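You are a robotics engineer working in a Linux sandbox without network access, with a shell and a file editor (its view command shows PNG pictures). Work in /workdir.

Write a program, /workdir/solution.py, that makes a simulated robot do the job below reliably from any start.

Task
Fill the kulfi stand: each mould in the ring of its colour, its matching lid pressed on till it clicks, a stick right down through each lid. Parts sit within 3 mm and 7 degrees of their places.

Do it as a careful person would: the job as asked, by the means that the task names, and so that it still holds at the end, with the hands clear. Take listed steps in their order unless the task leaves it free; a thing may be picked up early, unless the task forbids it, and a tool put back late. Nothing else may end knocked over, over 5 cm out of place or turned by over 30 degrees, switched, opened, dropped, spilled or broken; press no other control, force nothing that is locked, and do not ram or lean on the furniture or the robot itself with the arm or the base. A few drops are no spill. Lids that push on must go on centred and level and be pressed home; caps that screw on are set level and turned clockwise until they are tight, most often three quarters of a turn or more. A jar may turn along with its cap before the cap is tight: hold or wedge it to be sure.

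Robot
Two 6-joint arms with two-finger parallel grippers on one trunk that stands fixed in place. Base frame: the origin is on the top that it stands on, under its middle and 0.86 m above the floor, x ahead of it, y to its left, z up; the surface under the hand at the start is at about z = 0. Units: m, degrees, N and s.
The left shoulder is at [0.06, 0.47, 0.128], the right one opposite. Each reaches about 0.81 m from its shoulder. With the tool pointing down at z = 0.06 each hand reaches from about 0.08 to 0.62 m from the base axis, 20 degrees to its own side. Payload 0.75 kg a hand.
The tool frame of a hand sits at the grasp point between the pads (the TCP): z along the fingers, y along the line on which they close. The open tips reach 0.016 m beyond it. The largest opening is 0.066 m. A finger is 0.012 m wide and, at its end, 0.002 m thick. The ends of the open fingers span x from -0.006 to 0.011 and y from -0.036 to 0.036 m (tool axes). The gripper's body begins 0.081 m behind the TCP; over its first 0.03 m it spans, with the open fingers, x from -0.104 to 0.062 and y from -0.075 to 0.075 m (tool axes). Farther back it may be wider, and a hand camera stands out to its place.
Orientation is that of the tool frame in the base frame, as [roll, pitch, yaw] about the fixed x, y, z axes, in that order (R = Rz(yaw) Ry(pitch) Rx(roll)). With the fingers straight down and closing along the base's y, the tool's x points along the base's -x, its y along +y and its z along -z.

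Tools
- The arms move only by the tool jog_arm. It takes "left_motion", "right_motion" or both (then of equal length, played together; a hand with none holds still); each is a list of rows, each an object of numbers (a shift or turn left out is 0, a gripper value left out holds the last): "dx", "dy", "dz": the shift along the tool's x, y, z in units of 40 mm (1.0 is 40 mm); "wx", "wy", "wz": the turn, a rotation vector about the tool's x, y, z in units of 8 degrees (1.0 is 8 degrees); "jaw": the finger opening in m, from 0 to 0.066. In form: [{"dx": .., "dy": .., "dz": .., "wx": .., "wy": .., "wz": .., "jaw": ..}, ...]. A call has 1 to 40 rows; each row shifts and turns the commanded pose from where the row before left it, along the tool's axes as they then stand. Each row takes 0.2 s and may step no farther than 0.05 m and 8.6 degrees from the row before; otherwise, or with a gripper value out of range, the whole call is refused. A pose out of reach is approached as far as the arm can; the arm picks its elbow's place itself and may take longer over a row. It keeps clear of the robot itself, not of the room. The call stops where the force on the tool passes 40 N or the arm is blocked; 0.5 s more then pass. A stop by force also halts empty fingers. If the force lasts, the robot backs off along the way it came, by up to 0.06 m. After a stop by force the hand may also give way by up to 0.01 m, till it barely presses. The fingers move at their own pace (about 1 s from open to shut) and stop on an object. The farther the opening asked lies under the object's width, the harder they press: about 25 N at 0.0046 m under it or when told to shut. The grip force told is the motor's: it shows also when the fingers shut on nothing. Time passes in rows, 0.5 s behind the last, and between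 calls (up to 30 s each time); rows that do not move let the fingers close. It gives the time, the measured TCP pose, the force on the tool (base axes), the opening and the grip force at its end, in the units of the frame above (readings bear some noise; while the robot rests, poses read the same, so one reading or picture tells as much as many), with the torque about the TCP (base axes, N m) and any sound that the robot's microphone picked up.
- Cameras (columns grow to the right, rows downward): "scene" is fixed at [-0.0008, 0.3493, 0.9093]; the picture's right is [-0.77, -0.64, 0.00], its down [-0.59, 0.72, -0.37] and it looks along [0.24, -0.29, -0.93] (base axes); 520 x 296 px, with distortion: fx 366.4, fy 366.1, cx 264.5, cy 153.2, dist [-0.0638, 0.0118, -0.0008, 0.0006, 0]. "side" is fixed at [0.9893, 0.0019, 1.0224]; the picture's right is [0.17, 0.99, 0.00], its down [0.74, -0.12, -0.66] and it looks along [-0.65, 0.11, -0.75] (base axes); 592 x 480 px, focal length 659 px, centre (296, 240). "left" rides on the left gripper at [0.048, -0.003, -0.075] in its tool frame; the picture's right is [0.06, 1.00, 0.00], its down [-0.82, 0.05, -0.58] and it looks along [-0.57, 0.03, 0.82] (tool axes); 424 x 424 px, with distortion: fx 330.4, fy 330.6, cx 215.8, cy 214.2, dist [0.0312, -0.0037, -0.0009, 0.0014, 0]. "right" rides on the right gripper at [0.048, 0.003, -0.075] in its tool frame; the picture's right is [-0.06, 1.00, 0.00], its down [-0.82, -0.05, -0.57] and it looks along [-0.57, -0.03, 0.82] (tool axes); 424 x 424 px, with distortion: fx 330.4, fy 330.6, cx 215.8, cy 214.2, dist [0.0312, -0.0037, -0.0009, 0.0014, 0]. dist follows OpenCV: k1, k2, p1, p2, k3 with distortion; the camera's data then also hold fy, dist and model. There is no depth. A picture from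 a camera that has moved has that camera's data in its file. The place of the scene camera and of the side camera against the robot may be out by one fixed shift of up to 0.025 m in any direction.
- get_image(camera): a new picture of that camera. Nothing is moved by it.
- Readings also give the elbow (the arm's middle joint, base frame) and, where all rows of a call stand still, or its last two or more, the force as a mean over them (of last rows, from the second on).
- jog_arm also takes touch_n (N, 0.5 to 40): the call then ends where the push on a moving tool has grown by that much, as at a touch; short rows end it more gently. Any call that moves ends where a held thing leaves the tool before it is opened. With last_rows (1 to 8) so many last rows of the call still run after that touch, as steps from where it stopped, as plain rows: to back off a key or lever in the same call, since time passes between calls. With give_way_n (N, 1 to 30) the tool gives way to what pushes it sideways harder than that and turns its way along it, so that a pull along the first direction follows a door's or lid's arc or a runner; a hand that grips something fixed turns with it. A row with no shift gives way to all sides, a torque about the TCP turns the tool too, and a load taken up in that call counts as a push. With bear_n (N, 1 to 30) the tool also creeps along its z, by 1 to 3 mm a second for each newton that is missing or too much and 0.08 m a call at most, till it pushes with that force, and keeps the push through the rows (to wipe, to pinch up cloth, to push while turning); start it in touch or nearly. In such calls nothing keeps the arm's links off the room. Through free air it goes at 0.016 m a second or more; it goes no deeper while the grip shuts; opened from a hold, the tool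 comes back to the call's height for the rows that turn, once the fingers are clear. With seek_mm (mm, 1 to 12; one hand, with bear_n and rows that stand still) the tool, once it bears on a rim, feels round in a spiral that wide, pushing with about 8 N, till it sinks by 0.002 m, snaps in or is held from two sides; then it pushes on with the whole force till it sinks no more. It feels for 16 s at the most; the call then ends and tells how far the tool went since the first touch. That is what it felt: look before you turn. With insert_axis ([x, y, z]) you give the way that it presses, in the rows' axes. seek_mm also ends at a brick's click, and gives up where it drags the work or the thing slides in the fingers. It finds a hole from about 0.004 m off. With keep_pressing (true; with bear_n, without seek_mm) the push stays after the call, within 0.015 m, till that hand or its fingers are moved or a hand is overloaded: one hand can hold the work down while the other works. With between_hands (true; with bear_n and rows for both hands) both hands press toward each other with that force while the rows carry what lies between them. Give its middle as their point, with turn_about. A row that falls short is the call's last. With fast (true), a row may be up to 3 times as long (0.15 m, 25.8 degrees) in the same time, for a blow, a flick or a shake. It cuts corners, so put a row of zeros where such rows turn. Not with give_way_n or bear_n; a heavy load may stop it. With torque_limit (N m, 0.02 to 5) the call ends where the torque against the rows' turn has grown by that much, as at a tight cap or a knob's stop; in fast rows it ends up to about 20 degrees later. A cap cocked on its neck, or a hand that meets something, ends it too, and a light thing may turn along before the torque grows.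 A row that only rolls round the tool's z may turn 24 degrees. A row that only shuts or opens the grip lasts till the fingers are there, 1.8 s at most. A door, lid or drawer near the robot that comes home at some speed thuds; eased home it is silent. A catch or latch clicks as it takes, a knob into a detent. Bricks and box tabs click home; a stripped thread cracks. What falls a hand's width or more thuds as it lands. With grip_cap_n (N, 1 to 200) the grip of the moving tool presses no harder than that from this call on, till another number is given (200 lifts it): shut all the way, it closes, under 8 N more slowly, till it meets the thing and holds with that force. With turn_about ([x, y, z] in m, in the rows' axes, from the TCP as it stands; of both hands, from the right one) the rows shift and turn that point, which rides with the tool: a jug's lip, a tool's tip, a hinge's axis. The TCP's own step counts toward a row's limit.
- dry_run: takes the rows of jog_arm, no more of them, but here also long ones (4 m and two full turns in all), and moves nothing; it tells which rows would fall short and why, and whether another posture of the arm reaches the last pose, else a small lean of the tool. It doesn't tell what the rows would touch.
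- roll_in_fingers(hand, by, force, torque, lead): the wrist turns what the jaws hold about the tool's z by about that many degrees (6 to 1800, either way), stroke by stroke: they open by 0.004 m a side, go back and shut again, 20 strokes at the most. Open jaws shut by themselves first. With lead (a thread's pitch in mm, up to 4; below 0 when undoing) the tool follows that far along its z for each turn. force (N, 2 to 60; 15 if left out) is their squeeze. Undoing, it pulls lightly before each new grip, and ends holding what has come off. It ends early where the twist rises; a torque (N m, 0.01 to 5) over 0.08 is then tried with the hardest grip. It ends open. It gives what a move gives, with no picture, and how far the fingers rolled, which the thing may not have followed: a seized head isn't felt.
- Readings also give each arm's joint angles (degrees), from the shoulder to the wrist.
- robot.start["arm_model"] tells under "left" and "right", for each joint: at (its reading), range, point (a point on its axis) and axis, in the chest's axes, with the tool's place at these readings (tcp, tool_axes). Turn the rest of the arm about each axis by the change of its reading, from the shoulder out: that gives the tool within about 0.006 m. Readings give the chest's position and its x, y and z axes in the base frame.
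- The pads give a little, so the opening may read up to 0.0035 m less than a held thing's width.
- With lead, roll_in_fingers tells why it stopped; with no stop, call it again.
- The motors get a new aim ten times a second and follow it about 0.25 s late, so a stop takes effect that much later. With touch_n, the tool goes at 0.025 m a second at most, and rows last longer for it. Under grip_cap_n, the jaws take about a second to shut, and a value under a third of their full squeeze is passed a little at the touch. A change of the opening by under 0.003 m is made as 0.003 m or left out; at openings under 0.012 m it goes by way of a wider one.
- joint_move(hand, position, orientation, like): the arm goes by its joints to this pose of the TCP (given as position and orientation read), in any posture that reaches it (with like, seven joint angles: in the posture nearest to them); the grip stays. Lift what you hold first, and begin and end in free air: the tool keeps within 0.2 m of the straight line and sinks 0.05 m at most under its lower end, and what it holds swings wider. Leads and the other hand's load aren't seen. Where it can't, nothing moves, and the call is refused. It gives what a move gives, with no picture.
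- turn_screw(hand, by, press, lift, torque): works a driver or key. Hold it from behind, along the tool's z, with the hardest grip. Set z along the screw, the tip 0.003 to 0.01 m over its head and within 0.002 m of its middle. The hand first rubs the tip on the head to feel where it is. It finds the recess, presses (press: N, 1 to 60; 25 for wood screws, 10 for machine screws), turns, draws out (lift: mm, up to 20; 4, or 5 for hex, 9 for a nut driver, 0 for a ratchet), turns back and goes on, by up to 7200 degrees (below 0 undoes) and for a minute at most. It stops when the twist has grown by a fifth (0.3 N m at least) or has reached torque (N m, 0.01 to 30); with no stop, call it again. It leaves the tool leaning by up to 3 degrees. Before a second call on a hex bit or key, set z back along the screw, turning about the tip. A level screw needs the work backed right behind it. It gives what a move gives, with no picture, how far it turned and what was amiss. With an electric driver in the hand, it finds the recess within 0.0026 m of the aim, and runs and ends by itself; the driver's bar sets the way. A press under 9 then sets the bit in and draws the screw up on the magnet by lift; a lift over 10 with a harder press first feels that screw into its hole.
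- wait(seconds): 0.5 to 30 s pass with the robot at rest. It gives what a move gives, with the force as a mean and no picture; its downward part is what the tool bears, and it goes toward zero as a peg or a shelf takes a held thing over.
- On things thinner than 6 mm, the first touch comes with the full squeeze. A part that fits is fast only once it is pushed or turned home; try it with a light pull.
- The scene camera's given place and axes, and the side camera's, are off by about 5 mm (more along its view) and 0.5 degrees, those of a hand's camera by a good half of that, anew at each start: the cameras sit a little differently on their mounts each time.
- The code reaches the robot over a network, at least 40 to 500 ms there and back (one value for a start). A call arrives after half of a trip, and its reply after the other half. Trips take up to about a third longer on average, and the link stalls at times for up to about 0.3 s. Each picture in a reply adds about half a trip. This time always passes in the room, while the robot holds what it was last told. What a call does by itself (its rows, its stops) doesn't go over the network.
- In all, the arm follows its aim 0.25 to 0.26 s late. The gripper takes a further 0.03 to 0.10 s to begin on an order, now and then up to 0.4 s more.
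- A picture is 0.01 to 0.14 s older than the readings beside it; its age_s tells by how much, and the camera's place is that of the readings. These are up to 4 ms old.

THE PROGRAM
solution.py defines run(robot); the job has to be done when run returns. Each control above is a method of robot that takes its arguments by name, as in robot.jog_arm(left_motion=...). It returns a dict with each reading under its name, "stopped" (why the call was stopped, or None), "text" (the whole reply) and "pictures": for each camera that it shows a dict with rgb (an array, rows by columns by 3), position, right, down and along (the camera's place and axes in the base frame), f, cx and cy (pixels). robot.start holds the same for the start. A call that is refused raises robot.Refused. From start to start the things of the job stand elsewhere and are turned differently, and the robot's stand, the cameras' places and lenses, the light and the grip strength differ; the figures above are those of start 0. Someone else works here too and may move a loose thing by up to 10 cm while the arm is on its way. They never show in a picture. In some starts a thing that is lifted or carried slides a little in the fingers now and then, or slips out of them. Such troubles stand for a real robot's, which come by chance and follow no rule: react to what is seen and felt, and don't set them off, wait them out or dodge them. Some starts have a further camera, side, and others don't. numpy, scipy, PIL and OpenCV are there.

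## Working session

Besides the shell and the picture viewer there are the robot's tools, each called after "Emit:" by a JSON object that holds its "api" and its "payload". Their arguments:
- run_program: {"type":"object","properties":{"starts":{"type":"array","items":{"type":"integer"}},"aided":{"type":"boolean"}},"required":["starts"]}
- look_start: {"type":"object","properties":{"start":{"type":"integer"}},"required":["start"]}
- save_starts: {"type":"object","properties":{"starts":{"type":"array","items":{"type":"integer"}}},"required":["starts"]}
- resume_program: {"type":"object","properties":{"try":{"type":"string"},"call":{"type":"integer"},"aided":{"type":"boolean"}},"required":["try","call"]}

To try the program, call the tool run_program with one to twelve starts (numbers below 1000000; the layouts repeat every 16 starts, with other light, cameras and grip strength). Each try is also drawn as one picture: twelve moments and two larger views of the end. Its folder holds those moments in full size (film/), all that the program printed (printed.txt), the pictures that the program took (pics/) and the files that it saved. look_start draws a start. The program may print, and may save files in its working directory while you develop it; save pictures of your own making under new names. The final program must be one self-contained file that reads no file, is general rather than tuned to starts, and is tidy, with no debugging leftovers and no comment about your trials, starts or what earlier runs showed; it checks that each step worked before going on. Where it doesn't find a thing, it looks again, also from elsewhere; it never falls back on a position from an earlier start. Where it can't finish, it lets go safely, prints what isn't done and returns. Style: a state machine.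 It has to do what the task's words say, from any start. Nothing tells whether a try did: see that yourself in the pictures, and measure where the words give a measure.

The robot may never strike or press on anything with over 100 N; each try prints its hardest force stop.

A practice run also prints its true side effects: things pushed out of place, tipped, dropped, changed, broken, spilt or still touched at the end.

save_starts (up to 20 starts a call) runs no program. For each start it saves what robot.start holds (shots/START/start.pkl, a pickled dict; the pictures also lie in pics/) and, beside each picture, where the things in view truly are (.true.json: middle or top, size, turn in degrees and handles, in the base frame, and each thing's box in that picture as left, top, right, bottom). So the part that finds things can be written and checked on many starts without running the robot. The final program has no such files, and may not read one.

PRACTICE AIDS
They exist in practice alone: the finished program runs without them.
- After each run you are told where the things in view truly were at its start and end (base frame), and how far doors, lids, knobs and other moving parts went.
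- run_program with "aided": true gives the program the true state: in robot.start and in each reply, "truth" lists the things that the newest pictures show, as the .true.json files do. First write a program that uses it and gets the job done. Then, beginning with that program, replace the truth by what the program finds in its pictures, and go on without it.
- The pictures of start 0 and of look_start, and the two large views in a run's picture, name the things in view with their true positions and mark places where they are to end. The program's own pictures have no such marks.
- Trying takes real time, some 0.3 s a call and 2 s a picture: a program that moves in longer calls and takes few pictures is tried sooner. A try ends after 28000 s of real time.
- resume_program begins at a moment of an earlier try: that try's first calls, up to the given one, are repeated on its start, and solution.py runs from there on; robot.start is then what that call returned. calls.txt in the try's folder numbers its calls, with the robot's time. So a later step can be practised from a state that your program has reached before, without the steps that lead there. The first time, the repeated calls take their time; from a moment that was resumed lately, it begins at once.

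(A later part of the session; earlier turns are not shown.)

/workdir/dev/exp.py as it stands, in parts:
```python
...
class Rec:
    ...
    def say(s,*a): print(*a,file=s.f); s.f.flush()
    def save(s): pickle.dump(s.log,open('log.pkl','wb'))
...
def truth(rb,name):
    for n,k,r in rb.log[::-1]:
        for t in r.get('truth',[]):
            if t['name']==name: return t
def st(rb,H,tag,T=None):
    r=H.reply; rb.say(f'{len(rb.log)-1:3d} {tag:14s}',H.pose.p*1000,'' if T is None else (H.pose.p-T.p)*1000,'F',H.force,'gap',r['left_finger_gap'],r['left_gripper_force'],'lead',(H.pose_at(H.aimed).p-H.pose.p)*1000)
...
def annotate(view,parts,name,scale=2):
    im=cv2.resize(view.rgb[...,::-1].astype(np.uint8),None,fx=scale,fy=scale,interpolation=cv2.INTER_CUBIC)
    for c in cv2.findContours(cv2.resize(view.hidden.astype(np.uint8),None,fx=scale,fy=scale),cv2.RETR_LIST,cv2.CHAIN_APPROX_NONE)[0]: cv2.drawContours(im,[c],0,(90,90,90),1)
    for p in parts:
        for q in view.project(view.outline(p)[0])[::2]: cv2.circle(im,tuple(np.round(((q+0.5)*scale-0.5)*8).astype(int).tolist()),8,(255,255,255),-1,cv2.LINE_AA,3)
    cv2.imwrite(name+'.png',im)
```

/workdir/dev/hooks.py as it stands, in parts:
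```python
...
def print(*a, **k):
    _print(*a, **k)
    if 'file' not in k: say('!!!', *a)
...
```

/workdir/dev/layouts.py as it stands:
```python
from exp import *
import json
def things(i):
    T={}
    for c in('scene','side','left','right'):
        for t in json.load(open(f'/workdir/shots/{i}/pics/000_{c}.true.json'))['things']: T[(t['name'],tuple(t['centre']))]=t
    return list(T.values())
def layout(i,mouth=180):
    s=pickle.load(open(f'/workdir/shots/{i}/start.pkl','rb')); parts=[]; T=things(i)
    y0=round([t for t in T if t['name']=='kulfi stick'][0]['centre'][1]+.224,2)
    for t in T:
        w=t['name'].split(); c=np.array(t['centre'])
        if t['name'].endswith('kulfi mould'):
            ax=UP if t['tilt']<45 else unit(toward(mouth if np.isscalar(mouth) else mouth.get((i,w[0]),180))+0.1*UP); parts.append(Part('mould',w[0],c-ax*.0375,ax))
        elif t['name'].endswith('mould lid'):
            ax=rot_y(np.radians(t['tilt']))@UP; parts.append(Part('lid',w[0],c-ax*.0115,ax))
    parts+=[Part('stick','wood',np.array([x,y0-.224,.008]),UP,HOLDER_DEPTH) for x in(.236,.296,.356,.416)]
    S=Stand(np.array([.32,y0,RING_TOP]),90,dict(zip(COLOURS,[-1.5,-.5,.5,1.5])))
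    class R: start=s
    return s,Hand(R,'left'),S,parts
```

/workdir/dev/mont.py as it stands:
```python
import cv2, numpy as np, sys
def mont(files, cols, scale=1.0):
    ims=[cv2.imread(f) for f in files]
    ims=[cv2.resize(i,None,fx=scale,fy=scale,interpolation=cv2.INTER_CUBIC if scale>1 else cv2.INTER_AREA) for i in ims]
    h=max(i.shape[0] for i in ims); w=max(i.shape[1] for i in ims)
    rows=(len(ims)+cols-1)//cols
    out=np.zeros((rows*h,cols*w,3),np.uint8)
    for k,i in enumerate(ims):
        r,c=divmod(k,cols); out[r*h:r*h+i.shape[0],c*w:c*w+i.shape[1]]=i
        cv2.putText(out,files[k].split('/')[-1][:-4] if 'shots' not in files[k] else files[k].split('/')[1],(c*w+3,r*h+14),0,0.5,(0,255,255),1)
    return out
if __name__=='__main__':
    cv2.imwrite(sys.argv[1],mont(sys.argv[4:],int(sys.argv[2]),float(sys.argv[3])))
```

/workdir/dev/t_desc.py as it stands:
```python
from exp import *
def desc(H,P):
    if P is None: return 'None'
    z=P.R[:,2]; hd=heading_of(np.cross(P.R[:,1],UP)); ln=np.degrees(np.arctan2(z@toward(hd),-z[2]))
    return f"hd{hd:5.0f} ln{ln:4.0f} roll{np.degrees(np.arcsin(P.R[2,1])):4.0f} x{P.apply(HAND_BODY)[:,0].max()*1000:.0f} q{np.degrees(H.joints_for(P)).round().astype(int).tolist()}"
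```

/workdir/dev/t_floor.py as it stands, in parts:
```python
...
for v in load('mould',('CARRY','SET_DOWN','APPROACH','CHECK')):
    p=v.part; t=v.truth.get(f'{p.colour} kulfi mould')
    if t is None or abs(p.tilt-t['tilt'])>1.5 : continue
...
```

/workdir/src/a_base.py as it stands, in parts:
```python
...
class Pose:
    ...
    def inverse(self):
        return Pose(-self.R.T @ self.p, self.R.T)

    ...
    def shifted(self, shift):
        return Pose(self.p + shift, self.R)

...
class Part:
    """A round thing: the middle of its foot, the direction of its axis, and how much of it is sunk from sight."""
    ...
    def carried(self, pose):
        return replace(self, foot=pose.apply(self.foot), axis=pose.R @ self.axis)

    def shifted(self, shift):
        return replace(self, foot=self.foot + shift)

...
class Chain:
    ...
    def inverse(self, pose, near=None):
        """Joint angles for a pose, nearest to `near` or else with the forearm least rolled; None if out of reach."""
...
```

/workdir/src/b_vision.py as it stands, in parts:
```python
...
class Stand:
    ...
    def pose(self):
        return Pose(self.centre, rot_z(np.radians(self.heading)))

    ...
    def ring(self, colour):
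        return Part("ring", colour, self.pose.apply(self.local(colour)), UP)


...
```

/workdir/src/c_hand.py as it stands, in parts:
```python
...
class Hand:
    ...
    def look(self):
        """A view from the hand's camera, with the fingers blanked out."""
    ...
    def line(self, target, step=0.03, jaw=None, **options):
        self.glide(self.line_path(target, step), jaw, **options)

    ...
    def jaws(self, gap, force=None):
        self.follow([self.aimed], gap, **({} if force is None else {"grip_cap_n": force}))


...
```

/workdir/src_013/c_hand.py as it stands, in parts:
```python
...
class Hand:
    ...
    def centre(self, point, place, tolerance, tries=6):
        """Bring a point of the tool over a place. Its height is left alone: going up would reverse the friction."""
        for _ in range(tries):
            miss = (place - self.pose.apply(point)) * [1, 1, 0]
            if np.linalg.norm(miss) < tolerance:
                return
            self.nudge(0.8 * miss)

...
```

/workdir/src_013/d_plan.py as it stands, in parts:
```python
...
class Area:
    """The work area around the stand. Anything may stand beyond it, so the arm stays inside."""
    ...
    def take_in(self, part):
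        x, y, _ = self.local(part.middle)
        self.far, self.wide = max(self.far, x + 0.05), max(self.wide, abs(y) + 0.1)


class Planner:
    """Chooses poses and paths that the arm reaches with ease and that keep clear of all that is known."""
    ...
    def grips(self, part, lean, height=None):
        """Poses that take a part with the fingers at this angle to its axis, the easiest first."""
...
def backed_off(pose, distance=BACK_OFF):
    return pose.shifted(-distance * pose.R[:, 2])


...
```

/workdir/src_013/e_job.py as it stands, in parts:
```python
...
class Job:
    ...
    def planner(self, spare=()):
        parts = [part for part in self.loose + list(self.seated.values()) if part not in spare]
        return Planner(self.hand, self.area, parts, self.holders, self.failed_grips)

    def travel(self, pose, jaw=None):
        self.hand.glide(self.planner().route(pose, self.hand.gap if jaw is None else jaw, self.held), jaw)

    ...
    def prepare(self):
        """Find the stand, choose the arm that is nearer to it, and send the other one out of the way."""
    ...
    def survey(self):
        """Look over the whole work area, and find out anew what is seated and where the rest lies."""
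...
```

```bash
cd /workdir && grep -n "'mould', 'red'" runs/013_start7/log.txt | head -20; awk '$1>=70 && $1<=100' runs/013_start7/log.txt | cut -c1-200 | grep -v ' cal ' | awk '!(/fit/ && seen[$1]++)' | head -48
```

```text
119: 64  149 APPROACH ('mould', 'red') 1
124: 67  158 TAKE ('mould', 'red') 1
131: 72  167 CARRY ('mould', 'red') 1
141: 75  179 RECOVER ('mould', 'red') 1
143: 76  182 CARRY ('mould', 'red') 2
153: 78  183 RECOVER ('mould', 'red') 2
155: 79  186 CARRY ('mould', 'red') 3
165: 81  188 RECOVER ('mould', 'red') 3
167: 82  191 CARRY ('mould', 'red') 4
177: 84  192 RECOVER ('mould', 'red') 4
179: 85  196 CARRY ('mould', 'red') 5
189: 87  197 RECOVER ('mould', 'red') 5
192: 89  201 SURVEY ('mould', 'red') 6
 70  163      mv 6 [92.5 70.3 29.4] hd 3 ln 25 lead [ 0.3  1.8 -4.6] F [-0.7 -0.5  2. ] gap 65.9 q 
 70  163     centred: miss [1.5 0.3 2.3]
 71  165      mv 1 [92.5 71.  27.3] hd 3 ln 25 lead [ 0.8  1.2 -1.6] F [-0.5 -1.1  3.3] gap 39.0 q 
 72  167      mv 6 [92.5 69.9 75.2] hd 3 ln 25 lead [ 0.3 -1.2  8.9] F [-0.7  0.  -3.4] gap 39.4 q 
 72  167 CARRY ('mould', 'red') 1
 74  179      mv 48 [306.1 247.9 138.8] hd -150 ln -60 lead [ 0.6  0.1 -1.2] F [-0.3 -0.6  2.1] gap 40.6 q [73, 5, 123, -59, 79, -54]
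 75  179     fit red mould mid [316.8 253.9 111.2] ax [ 5.3  2.1 57. ] moved [ 2.9  1.6 -5.6] seen 0.54 q 0.21 | err [-26.5 -14.3 -22.8] tilt 6/71
 75  179 !!! carry: the red mould cannot be made out in the fingers
 75  179 RECOVER ('mould', 'red') 1
 76  182      mv 5 [306.4 246.2 174.8] hd -150 ln -59 lead [0.1 1.1 7.4] F [ 0.3 -0.4 -2.7] gap 40.6 q 
 76  182 CARRY ('mould', 'red') 2
 77  183      mv 3 [304.7 247.1 139.2] hd -150 ln -60 lead [ 0.4 -0.8 -1.6] F [0.5 0.  1.8] gap 40.6 q 
 78  183     fit red mould mid [315.  253.  111.5] ax [ 4.7  0.7 57.1] moved [ 2.1  1.8 -5.4] seen 0.52 q 0.20 | err [-27.2 -14.3 -22.5] tilt 5/71
 78  183 !!! carry: the red mould cannot be made out in the fingers
 78  183 RECOVER ('mould', 'red') 2
 79  186      mv 5 [304.5 245.7 175. ] hd -150 ln -60 lead [ 0.3 -0.2  7. ] F [ 1.4 -0.3 -2.6] gap 40.6 q 
 79  186 CARRY ('mould', 'red') 3
 80  188      mv 3 [306.7 246.8 140.9] hd -150 ln -60 lead [-0.   1.2 -3.3] F [-0.3 -0.3  1. ] gap 40.6 q 
 81  188     fit red mould mid [320.  254.  113.6] ax [ 2.5  0.8 57.2] moved [ 5.   2.4 -5.6] seen 0.56 q 0.20 | err [-24.2 -13.3 -22.4] tilt 3/71
 81  188 !!! carry: the red mould cannot be made out in the fingers
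 81  188 RECOVER ('mould', 'red') 3
 82  191      mv 5 [307.1 245.5 176.4] hd -150 ln -60 lead [0.4 0.8 5.7] F [-0.2 -1.4 -3.3] gap 40.6 q 
 82  191 CARRY ('mould', 'red') 4
 83  192      mv 3 [306.4 247.  140.6] hd -150 ln -60 lead [-1.3 -0.7 -3. ] F [-0.2  0.   2. ] gap 40.6 q 
 84  192     fit red mould mid [318.8 253.6 112.9] ax [ 4.1  2.5 57.1] moved [ 4.3  1.8 -5.6] seen 0.54 q 0.19 | err [-25.5 -13.7 -23.1] tilt 5/71
 84  192 !!! carry: the red mould cannot be made out in the fingers
 84  192 RECOVER ('mould', 'red') 4
 85  196      mv 5 [306.1 245.7 175. ] hd -150 ln -60 lead [0.3 0.3 7. ] F [ 1.  -0.8 -3. ] gap 40.6 q 
 85  196 CARRY ('mould', 'red') 5
 86  197      mv 3 [306.4 246.9 140.5] hd -150 ln -60 lead [-0.6  0.1 -2.9] F [-0.6 -0.3  1.7] gap 40.6 q 
 87  197     fit red mould mid [316.5 253.3 113.7] ax [ 5.1  0.2 57.1] moved [ 2.1  2.  -5.4] seen 0.53 q 0.20 | err [-27.7 -14.  -22.3] tilt 5/71
 87  197 !!! carry: the red mould cannot be made out in the fingers
 87  197 RECOVER ('mould', 'red') 5
 88  200      mv 1 [306.6 247.3 139.9] hd -150 ln -60 lead [-0.8  0.1 -1.9] F [-0.7  0.   1.4] gap 65.6 q 
 89  201      mv 4 [306.5 246.7 198.2] hd -150 ln -60 lead [-0.5 -0.2  6.9] F [ 0.9  0.  -3.2] gap 65.6 q 
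 89  201 SURVEY ('mould', 'red') 6
 90  210      mv 37 [246.8 121.  258.4] hd 25 ln -8 lead [-0.3 -1.8  0.9] F [-1.4  4.6 -2.7] gap 65.6 q [58, 8, 75, 8, 96, 81]
 92  214      mv 11 [308.4 213.  268.5] hd 85 ln -20 lead [-1.3  0.9  3.5] F [ 3.3 -2.8  1.3] gap 65.6 q [36, -8, 94, 17, 82, 118]
 94  220      mv 22 [158.8 332.9 271.1] hd -5 ln -23 lead [-2.1  1.7 -0. ] F [ 1.7 -2.3  0.6] gap 65.6 q [39, -25, 110, 14, 112, 35]
 96  223      mv 9 [106.3 364.5 258.5] hd -25 ln -8 lead [0.3 0.1 0. ] F [ 0.5 -1.4  2.9] gap 65.6 q [58, -42, 120, 4, 107, 32]
 98  229      mv 24 [395.  341.7 268.1] hd -80 ln -24 lead [0.7 2.2 2.7] F [-4.6  2.6 -2.4] gap 65.6 q [31, 10, 74, -20, 110, -57]
100  233      mv 16 [324.9  63.4 267.5] hd -140 ln -24 lead [0.3 0.9 3. ] F [-1.3  5.8 -1.8] gap 65.6 q [66, 37, 31, -27, 115, -88]
```

```bash
cd /workdir/dev && cat > t_lean.py <<'P'
from layouts import *
from t_desc import desc
for i in (0,2,3,7,8,9):
    s,H,S,parts=layout(i); A=Area(S); holders=[p.foot for p in parts if p.kind=='stick']; seated=[]
    for p in parts: A.take_in(p)
    for p in sorted([p for p in parts if p.kind=='mould'],key=lambda p:p.tilt>45):
        goal=Part(p.kind,p.colour,S.ring(p.colour).foot*[1,1,0]+.0175*UP,UP,MOULD_DEPTH); parts.remove(p)
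        if p.tilt>45:
            Pl=Planner(H,A,parts+seated,holders)
            for h in (0.066,0.058,0.05):
                g=sorted([(x[0],lean,x[1]) for lean in range(-140,141,10) for x in Pl.grips(p,lean,h)[:1]],key=lambda x:x[0])
                print(i,p.colour[:3],(p.middle*1000).round()[:2],h,[(round(a,1),b) for a,b,c in g[:6]],desc(H,g[0][2]) if g else '')
        seated.append(goal)
P
python3 t_lean.py | sed 's/np.float64//g'; grep -h "loose yellow mould" ../runs/013_start[078]/log.txt | awk '$1<25'
```

```text
0 yel [133. 318.] 0.066 [((1.7), -110), ((1.8), 130), ((1.9), 120), ((2.2), -100), ((2.2), 110), ((2.7), 100)] hd   -2 ln -27 roll  15 x264 q[55, -1, 141, 13, 68, 49]
0 yel [133. 318.] 0.058 [((1.3), -110), ((1.4), 120), ((1.6), -100), ((1.7), 110), ((2.1), 100), ((2.3), -90)] hd   -2 ln -27 roll  15 x271 q[53, 0, 140, 13, 68, 48]
0 yel [133. 318.] 0.05 [((1.2), 120), ((1.2), -100), ((1.3), 110), ((1.6), -110), ((1.6), 100), ((1.7), -90)] hd  178 ln  37 roll -15 x295 q[47, 5, 137, 17, 74, -139]
2 gre [138.  58.] 0.066 [((0.1), -90), ((0.1), -80), ((0.1), -100), ((0.3), 100), ((0.4), 110), ((0.6), 90)] hd   -0 ln  -6 roll   0 x235 q[79, 22, 101, 7, 59, 76]
2 gre [138.  58.] 0.058 [((0.1), -90), ((0.1), -80), ((0.1), -100), ((0.2), 90), ((0.3), 100), ((0.5), 110)] hd   -0 ln  -6 roll   0 x243 q[78, 22, 100, 7, 59, 75]
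2 gre [138.  58.] 0.05 [((0.1), -90), ((0.1), -80), ((0.1), -100), ((0.2), 90), ((0.3), 100), ((0.3), -70)] hd   -0 ln  -6 roll   0 x251 q[77, 22, 100, 6, 59, 74]
3 yel [126. 294.] 0.066 [((0.7), -100), ((0.8), -110), ((1.1), 110), ((1.1), -90), ((1.2), 100), ((1.2), 120)] hd   -0 ln -16 roll   0 x242 q[60, -12, 148, 17, 53, 49]
3 yel [126. 294.] 0.058 [((0.7), -110), ((0.8), -100), ((0.8), -90), ((1.0), 100), ((1.1), 110), ((1.1), 120)] hd   -0 ln -26 roll   0 x264 q[51, -5, 145, 23, 59, 36]
3 yel [126. 294.] 0.05 [((0.6), -110), ((0.7), -100), ((0.7), -90), ((0.9), 90), ((0.9), 100), ((1.0), 110)] hd   -0 ln -26 roll   0 x272 q[49, -4, 144, 22, 60, 35]
3 blu [138. 222.] 0.066 [((0.1), -90), ((0.1), -100), ((0.1), -80), ((0.2), 80), ((0.2), 70), ((0.2), -110)] hd   -0 ln  -6 roll   0 x235 q[72, -3, 137, 7, 49, 67]
3 blu [138. 222.] 0.058 [((0.1), -90), ((0.1), -100), ((0.1), -80), ((0.2), 80), ((0.2), 70), ((0.2), 90)] hd   -0 ln  -6 roll   0 x243 q[71, -3, 136, 7, 49, 66]
3 blu [138. 222.] 0.05 [((0.1), -90), ((0.1), -100), ((0.1), -80), ((0.2), 80), ((0.2), 70), ((0.2), 90)] hd   -0 ln  -6 roll   0 x251 q[69, -2, 136, 7, 49, 64]
7 red [120.  70.] 0.066 [((0.1), -90), ((0.1), -80), ((0.1), -100), ((0.2), -110), ((0.3), 100), ((0.4), 110)] hd   -0 ln  -6 roll   0 x217 q[81, 19, 105, 7, 57, 78]
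7 red [120.  70.] 0.058 [((0.1), -90), ((0.1), -80), ((0.1), -100), ((0.2), -110), ((0.3), 100), ((0.4), 110)] hd   -0 ln  -6 roll   0 x225 q[80, 20, 104, 7, 57, 77]
7 red [120.  70.] 0.05 [((0.1), -90), ((0.1), -80), ((0.1), -100), ((0.2), -110), ((0.2), 90), ((0.3), 100)] hd   -0 ln  -6 roll   0 x233 q[79, 20, 104, 7, 57, 75]
7 yel [120. 344.] 0.066 [] 
7 yel [120. 344.] 0.058 [] 
7 yel [120. 344.] 0.05 [] 
8 yel [115. 339.] 0.066 [] 
8 yel [115. 339.] 0.058 [] 
8 yel [115. 339.] 0.05 [] 
8 blu [130. 248.] 0.066 [((0.1), -90), ((0.1), -100), ((0.1), -80), ((0.1), 80), ((0.2), -110), ((0.2), 70)] hd   -0 ln  -6 roll   0 x227 q[72, -8, 142, 7, 48, 67]
8 blu [130. 248.] 0.058 [((0.1), -90), ((0.1), -100), ((0.1), -80), ((0.2), 80), ((0.2), 70), ((0.2), -110)] hd   -0 ln  -6 roll   0 x235 q[70, -7, 142, 7, 48, 65]
8 blu [130. 248.] 0.05 [((0.1), -90), ((0.1), -100), ((0.1), -80), ((0.2), 80), ((0.2), 70), ((0.2), 90)] hd   -0 ln  -6 roll   0 x243 q[69, -7, 141, 7, 48, 64]
9 red [135. 209.] 0.066 [((0.1), -90), ((0.1), -100), ((0.1), -80), ((0.1), 80), ((0.2), -110), ((0.2), 70)] hd   -0 ln  -6 roll   0 x232 q[74, -1, 134, 7, 49, 69]
9 red [135. 209.] 0.058 [((0.1), -90), ((0.1), -100), ((0.1), -80), ((0.2), 80), ((0.2), 70), ((0.2), 90)] hd   -0 ln  -6 roll   0 x240 q[72, -1, 134, 7, 49, 67]
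9 red [135. 209.] 0.05 [((0.1), -90), ((0.1), -100), ((0.1), -80), ((0.2), 80), ((0.2), 70), ((0.2), 90)] hd   -0 ln  -6 roll   0 x248 q[71, 0, 134, 7, 49, 66]
 19   43   loose yellow mould mid [130.7 319.8  19.8] ax [-56.8   0.6   7.2] | err [-1.4 -2.6  1.8] tilt 83/85
 19   49   loose yellow mould mid [113.9 343.8  17.6] ax [-57.    2.9   5.2] | err [ 0.7  1.6 -0.4] tilt 85/85
 19   47   loose yellow mould mid [113.2 338.8  21.2] ax [-56.8  -2.1   7. ] | err [-0.5  0.2  2.2] tilt 83/85
```

```bash
cd /workdir && cat > solution.py <<'P'
import sys; sys.path.insert(0,'/workdir/dev')
from exp import *
from t_desc import desc
def run(robot):
    rb=Rec(robot); J=Job(rb)
    try:
        J.prepare(); J.survey(); H=J.hand
        forces=[3,5] if J.stand.centre[1]<0.22 else [2,4]
        for p,F in zip([p for p in J.loose if p.kind=='mould' and p.tilt>45],forces):
            Pl=J.planner([p]); G=min([x for lean in (-110,-100,-90,-80) for x in Pl.grips(p,lean)[:1]],key=lambda x:x[0])[1]
            rb.say(p.name,F,desc(H,G)); J.travel(backed_off(G),OPEN); H.line(G,0.008); st(rb,H,'at',G)
            H.jaws(0,F); st(rb,H,'shut',G); held=p.carried(H.pose.inverse()); base=H.pose
            def rep(t):
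                v=H.look(); tr=truth(rb,f'{p.colour} kulfi mould'); st(rb,H,t); rb.say('      tilt',tr['tilt'],'centre-tcp',(tr['centre']-H.pose.p)*1000); annotate(v,[],f'{p.colour}_{t}')
            rep('shut')
            H.line(base.shifted(0.09*UP),0.012); rep('lifted')
            T=Pose(base.p+[0.05,0,0.12],aim(0)); H.line(T,0.02); rep('plumb')
            H.jaws(0,14); rep('firm')
            H.line(Pose(np.array([base.p[0]+0.02,base.p[1],0.008+0.061+0.007]),aim(0)),0.015); H.jaws(OPEN); H.line(H.pose.shifted(0.08*UP)); J.loose.remove(p)
    except Setback as e: rb.say('setback',e)
    finally: rb.save()
P
```

```text
(no output)
```

Emit:
{"api": "run_program", "payload": {"starts": [3,2,9], "aided": true}}

```text
start 3: the program ran to its end; ended at 108 s after 39 calls; force stops 0; side effects: none; picture: runs/016_start3/film.png
truly, at the start (base frame, m): red kulfi mould middle [0.209, 0.131, 0.046], turned -54.0 degrees; kulfi stick middle [0.236, -0.024, 0.062], turned -90.0 degrees; yellow kulfi mould middle [0.126, 0.294, 0.019], turned 60.0 degrees; kulfi stick middle [0.296, -0.024, 0.062], turned -90.0 degrees; green kulfi mould middle [0.177, 0.008, 0.046], turned 102.0 degrees; kulfi stick middle [0.356, -0.024, 0.062], turned -90.0 degrees; blue kulfi mould middle [0.138, 0.222, 0.019], turned 91.0 degrees; kulfi stick middle [0.416, -0.025, 0.062], turned -90.0 degrees; red mould lid middle [0.375, 0.424, 0.02], turned 70.0 degrees; yellow mould lid middle [0.438, 0.041, 0.02], turned -117.0 degrees; green mould lid middle [0.265, 0.415, 0.02], turned -90.0 degrees; blue mould lid middle [0.461, 0.327, 0.02], turned 70.0 degrees; coconut scraper crank middle [0.46, -0.177, 0.11], turned to 0.0 degrees (shut 0.0, open 360.0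); grey parts board middle [0.325, 0.2, 0.024], turned -90.0 degrees; coconut half middle [0.24, -0.24, 0.025], turned -90.0 degrees; kulfi stand middle [0.32, 0.2, 0.032], turned -90.0 degrees
truly, at the end (base frame, m): red kulfi mould middle [0.209, 0.131, 0.046], turned -54.0 degrees; kulfi stick middle [0.236, -0.024, 0.062], turned -90.0 degrees; yellow kulfi mould middle [0.087, 0.267, 0.018], turned -56.0 degrees; kulfi stick middle [0.296, -0.024, 0.062], turned -90.0 degrees; green kulfi mould middle [0.177, 0.008, 0.046], turned 102.0 degrees; kulfi stick middle [0.356, -0.024, 0.062], turned -90.0 degrees; blue kulfi mould middle [0.132, 0.228, 0.018], turned 90.0 degrees; kulfi stick middle [0.416, -0.025, 0.062], turned -90.0 degrees; red mould lid middle [0.375, 0.424, 0.02], turned 70.0 degrees; yellow mould lid middle [0.438, 0.041, 0.02], turned -117.0 degrees; green mould lid middle [0.265, 0.415, 0.02], turned -90.0 degrees; blue mould lid middle [0.461, 0.327, 0.02], turned 70.0 degrees; kulfi stand middle [0.32, 0.2, 0.032], turned -90.0 degrees; spice box lid middle [0.3, -0.53, 0.072], turned -90.0 degrees; grey parts board middle [0.325, 0.2, 0.024], turned -90.0 degrees; round spice box middle [0.3, -0.53, 0.028], turned -90.0 degrees
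truly, parts that move: coconut scraper crank turns from 0 (shut) to 360 (open) degrees: 0 at the start, 0 to 0 on the way, 0 at the end; lime press lever turns from 0 (shut) to 100 (open) degrees: 100 at the start, 100 to 100 on the way, 100 at the end; coffee mill crank turns from 0 (shut) to 360 (open) degrees: 0 at the start, 0 to 0 on the way, 0 at the end

start 2: the program ran to its end; ended at 86 s after 32 calls; force stops 0; side effects: none; picture: runs/016_start2/film.png
truly, at the start (base frame, m): red kulfi mould middle [0.22, 0.155, 0.046], turned -90.0 degrees; kulfi stick middle [0.236, -0.024, 0.062], turned -90.0 degrees; yellow kulfi mould middle [0.18, 0.388, 0.046], turned 50.0 degrees; kulfi stick middle [0.296, -0.024, 0.062], turned -90.0 degrees; green kulfi mould middle [0.138, 0.058, 0.018], turned -66.0 degrees; kulfi stick middle [0.356, -0.024, 0.062], turned -90.0 degrees; blue kulfi mould middle [0.179, 0.234, 0.046], turned 127.0 degrees; kulfi stick middle [0.416, -0.024, 0.062], turned -90.0 degrees; red mould lid middle [0.355, 0.415, 0.02], turned -90.0 degrees; yellow mould lid middle [0.467, 0.111, 0.02], turned 76.0 degrees; green mould lid middle [0.265, 0.415, 0.02], turned -90.0 degrees; blue mould lid middle [0.461, 0.334, 0.02], turned -113.0 degrees; coconut scraper crank middle [0.46, -0.177, 0.11], turned to 0.0 degrees (shut 0.0, open 360.0); grey parts board middle [0.325, 0.2, 0.024], turned -90.0 degrees; kulfi stand middle [0.32, 0.2, 0.032], turned -90.0 degrees; rolling pin middle [0.35, 0.535, 0.019], turned -90.0 degrees
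truly, at the end (base frame, m): red kulfi mould middle [0.22, 0.155, 0.046], turned -90.0 degrees; kulfi stick middle [0.236, -0.024, 0.062], turned -90.0 degrees; yellow kulfi mould middle [0.18, 0.388, 0.046], turned 50.0 degrees; kulfi stick middle [0.296, -0.024, 0.062], turned -90.0 degrees; green kulfi mould middle [0.167, 0.053, 0.025], turned -103.0 degrees; kulfi stick middle [0.356, -0.024, 0.062], turned -90.0 degrees; blue kulfi mould middle [0.179, 0.234, 0.046], turned 127.0 degrees; kulfi stick middle [0.416, -0.024, 0.062], turned -90.0 degrees; red mould lid middle [0.355, 0.415, 0.02], turned -90.0 degrees; yellow mould lid middle [0.467, 0.111, 0.02], turned 76.0 degrees; green mould lid middle [0.265, 0.415, 0.02], turned -90.0 degrees; blue mould lid middle [0.461, 0.334, 0.02], turned -113.0 degrees; spice box lid middle [0.3, -0.53, 0.072], turned -90.0 degrees; grey parts board middle [0.325, 0.2, 0.024], turned -90.0 degrees; kulfi stand middle [0.32, 0.2, 0.032], turned -90.0 degrees; round spice box middle [0.3, -0.53, 0.028], turned -90.0 degrees
truly, parts that move: coconut scraper crank turns from 0 (shut) to 360 (open) degrees: 0 at the start, 0 to 0 on the way, 0 at the end; lime press lever turns from 0 (shut) to 100 (open) degrees: 100 at the start, 100 to 100 on the way, 100 at the end

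start 9: the program ran to its end; ended at 102 s after 32 calls; force stops 0; side effects: none; picture: runs/016_start9/film.png
truly, at the start (base frame, m): red kulfi mould middle [0.135, 0.209, 0.019], turned -94.0 degrees; kulfi stick middle [0.236, 0.026, 0.062], turned -90.0 degrees; yellow kulfi mould middle [0.195, 0.359, 0.046], turned -122.0 degrees; kulfi stick middle [0.296, 0.026, 0.062], turned -90.0 degrees; green kulfi mould middle [0.217, 0.093, 0.046], turned 125.0 degrees; kulfi stick middle [0.356, 0.026, 0.062], turned -90.0 degrees; blue kulfi mould middle [0.18, 0.278, 0.046], turned -173.0 degrees; kulfi stick middle [0.416, 0.025, 0.062], turned -90.0 degrees; red mould lid middle [0.367, 0.45, 0.02], turned 178.0 degrees; yellow mould lid middle [0.432, 0.173, 0.02], turned 26.0 degrees; green mould lid middle [0.265, 0.465, 0.02], turned -90.0 degrees; blue mould lid middle [0.48, 0.318, 0.018], turned 119.0 degrees; spice box lid middle [0.3, -0.48, 0.072], turned -90.0 degrees; round spice box middle [0.3, -0.48, 0.028], turned -90.0 degrees; kulfi stand middle [0.32, 0.25, 0.032], turned -90.0 degrees; grey parts board middle [0.325, 0.25, 0.024], turned -90.0 degrees
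truly, at the end (base frame, m): red kulfi mould middle [0.128, 0.216, 0.019], turned -98.0 degrees; kulfi stick middle [0.236, 0.026, 0.062], turned -90.0 degrees; yellow kulfi mould middle [0.195, 0.359, 0.046], turned -122.0 degrees; kulfi stick middle [0.296, 0.026, 0.062], turned -90.0 degrees; green kulfi mould middle [0.217, 0.093, 0.046], turned 125.0 degrees; kulfi stick middle [0.356, 0.026, 0.062], turned -90.0 degrees; blue kulfi mould middle [0.18, 0.278, 0.046], turned -173.0 degrees; kulfi stick middle [0.416, 0.025, 0.062], turned -90.0 degrees; red mould lid middle [0.367, 0.45, 0.02], turned 178.0 degrees; yellow mould lid middle [0.432, 0.173, 0.02], turned 26.0 degrees; green mould lid middle [0.265, 0.465, 0.02], turned -90.0 degrees; blue mould lid middle [0.48, 0.318, 0.018], turned 119.0 degrees; kulfi stand middle [0.32, 0.25, 0.032], turned -90.0 degrees; spice box lid middle [0.3, -0.48, 0.072], turned -90.0 degrees; grey parts board middle [0.325, 0.25, 0.024], turned -90.0 degrees; round spice box middle [0.3, -0.48, 0.028], turned -90.0 degrees
truly, parts that move: lime press lever turns from 0 (shut) to 100 (open) degrees: 100 at the start, 100 to 100 on the way, 100 at the end
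```

```bash
cd /workdir && cat runs/016_start{3,2,9}/log.txt | cut -c1-170
```

```text
blue mould 3 hd   -1 ln  -7 roll   0 x223 q[75, -3, 136, 5, 46, 67]
 21 at             [101.72 218.38  28.08] [-1.76  1.32 -0.72] F [-0.1 -0.1  2.7] gap 0.066 0.0 lead [ 0.37 -1.77  0.87]
 22 shut           [100.44 218.46  26.56] [-3.05  1.4  -2.24] F [ 1.  -2.1  3. ] gap 0.0412 4.3 lead [ 1.66 -1.84  2.39]
 23 shut           [100.37 218.49  26.52]  F [ 1.  -2.1  3. ] gap 0.0412 4.3 lead [ 1.73 -1.88  2.43]
      tilt 85 centre-tcp [37.63  3.51 -8.52]
 25 lifted         [100.45 217.78 116.99]  F [-0.3 -0.9 -3. ] gap 0.0412 3.9 lead [ 0.8  -3.66  8.  ]
      tilt 84 centre-tcp [36.55  3.22 -7.99]
 27 plumb          [148.12 216.55 146.22]  F [ 0.3 -0.7 -2.6] gap 0.0412 3.8 lead [ 3.04 -1.88  9.38]
      tilt 92 centre-tcp [36.88  5.45 -5.22]
 29 firm           [148.65 216.43 146.64]  F [ 0.3  0.  -1.5] gap 0.0402 11.3 lead [ 2.51 -1.77  8.97]
      tilt 92 centre-tcp [37.35  5.57 -5.64]
yellow mould 5 hd   -4 ln -25 roll   0 x243 q[57, -6, 146, 20, 55, 37]
 34 at             [ 94.5  291.48  25.32] [0.44 0.16 0.3 ] F [1.1 0.9 2.1] gap 0.066 0.2 lead [-0.21 -1.07  0.02]
 35 shut           [ 93.94 291.41  24.78] [-0.13  0.09 -0.24] F [ 0.5 -0.1  2.5] gap 0.0408 5.4 lead [ 0.35 -1.    0.56]
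 36 shut           [ 93.5  291.26  24.64]  F [ 0.5 -0.1  2.5] gap 0.0408 5.4 lead [ 0.79 -0.85  0.7 ]
      tilt 85 centre-tcp [32.5   2.74 -6.64]
 38 lifted         [ 95.23 291.   115.92]  F [-0.4 -0.4 -3.2] gap 0.0408 5.2 lead [ 2.38 -3.15  5.31]
      tilt 85 centre-tcp [31.77  3.   -6.92]
   # 39 jog_arm {'stopped': 'stopped in row 6 (left hand): the held thing left the tool; the commanded pose is now the measured one', 'heard': 'thud', 'stopped in row 6 (
setback stopped in row 6 (left hand): the held thing left the tool; the commanded pose is now the measured one
green mould 3 hd   -1 ln  -6 roll   0 x233 q[80, 22, 100, 4, 60, 73]
 21 at             [116.4   54.95  27.31] [0.82 0.3  0.8 ] F [0.2 0.2 0.6] gap 0.0661 0.1 lead [-1.42 -1.36  0.8 ]
 22 shut           [115.55  55.85  25.22] [-0.03  1.2  -1.29] F [0.3 0.6 1.9] gap 0.0406 4.9 lead [-0.57 -2.26  2.9 ]
 23 shut           [115.63  55.77  25.16]  F [0.3 0.6 1.9] gap 0.0406 4.9 lead [-0.64 -2.18  2.95]
      tilt 85 centre-tcp [22.37  3.23 -7.16]
 25 lifted         [115.08  55.99 114.82]  F [ 0.1 -0.8 -1.9] gap 0.0406 5.8 lead [ 0.42 -3.99 16.22]
      tilt 85 centre-tcp [22.92  3.01 -6.82]
 27 plumb          [165.9   56.32 148.36]  F [ 0.2 -0.1 -1.9] gap 0.0406 5.9 lead [ 1.4  -2.51 15.01]
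      tilt 91 centre-tcp [23.1   4.68 -4.36]
 29 firm           [166.34  56.14 149.85]  F [-0.4 -2.5 -0.8] gap 0.04 12.9 lead [ 0.96 -2.33 13.52]
      tilt 91 centre-tcp [22.66  3.86 -4.85]
red mould 2 hd   -2 ln   4 roll   0 x211 q[81, -4, 137, -3, 44, 81]
 21 at             [111.91 212.84  26.15] [-0.64 -0.23 -1.04] F [-0.5 -0.7  1.7] gap 0.066 0.0 lead [ 1.26 -0.7   1.07]
 22 shut           [112.71 213.61  24.88] [ 0.16  0.54 -2.31] F [-1.   1.2  1.2] gap 0.0409 3.9 lead [ 0.45 -1.47  2.34]
 23 shut           [112.51 213.71  24.95]  F [-1.   1.2  1.2] gap 0.0409 3.9 lead [ 0.66 -1.57  2.27]
      tilt 85 centre-tcp [22.49 -4.71 -6.95]
 25 lifted         [113.64 213.94 115.75]  F [ 0.3 -0.4 -2.7] gap 0.0409 3.6 lead [ 0.42 -4.33  8.12]
      tilt 85 centre-tcp [23.36 -3.94 -6.75]
 27 plumb          [162.69 212.94 145.78]  F [-1.1  2.3 -2.1] gap 0.0409 4.4 lead [ 1.73 -2.88  4.44]
      tilt 81 centre-tcp [22.31 -3.94 -7.78]
 29 firm           [162.83 212.81 146.6 ]  F [-0.5  2.1 -1.4] gap 0.0399 12.5 lead [ 1.6  -2.75  3.61]
      tilt 81 centre-tcp [23.17 -3.81 -8.6 ]
```

```bash
cd /workdir && python3 dev/mont.py /tmp/m.png 3 0.45 runs/016_start3/blue_shut.png runs/016_start3/yellow_shut.png runs/016_start2/green_shut.png runs/013_start7/a069_take.jpg runs/013_start7/a075_carry.jpg runs/016_start9/red_shut.png; grep ' cal ' runs/013_start3/log.txt | tail -1;  grep ' cal ' runs/013_start7/log.txt | sed -n 9p; awk '$1>=64 && $1<=69' runs/013_start7/log.txt | cut -c1-200
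```

```text
 19   47     cal True err 0.21 [-0.   0.3  0.2  4.2  2.3  0.2] [-0.8  3.1  2.1] z 5.1 [304.4 190.5  55. ] -91.40
 19   49     cal True err 0.18 [-0.  -0.2 -0.4  0.8  2.3  2.5] [-1.3  3.5  3.1] z -0.8 [313.2 148.3  55. ] -90.23
 64  149     fit blue mould mid [312.3  46.3  55.1] ax [-0.4  0.4 57.3] moved [-0.5 -0.   0.1] seen 0.50 q 1.00 | err [ 0.  -1.   0.1] tilt 1/0
 64  149 APPROACH ('mould', 'red') 1
 65  158      mv 33 [60.  84.7 89.2] hd 2 ln 27 lead [-1.6  1.6  3.2] F [-1.9 -4.  -0.1] gap 65.9 q [105, 8, 114, -36, 56, 127]
 66  158    # dry_run {'every row is in reach': ''}
 67  158     still True [100.   88.6   4.6]
 67  158     fit red mould mid [113.6  68.9  17.1] ax [-57.   -1.2   5.3] moved [ 0.5 -0.5 -1.4] seen 1.00 q 1.00 | err [ 0.4  0.7 -0.9] tilt 85/85
 67  158 TAKE ('mould', 'red') 1
 68  161      mv 4 [81.6 75.9 54.3] hd 3 ln 26 lead [-0.6  2.  -5. ] F [0.1 0.2 1.4] gap 65.9 q 
 69  161     still True [100.   87.3   1.5]
```

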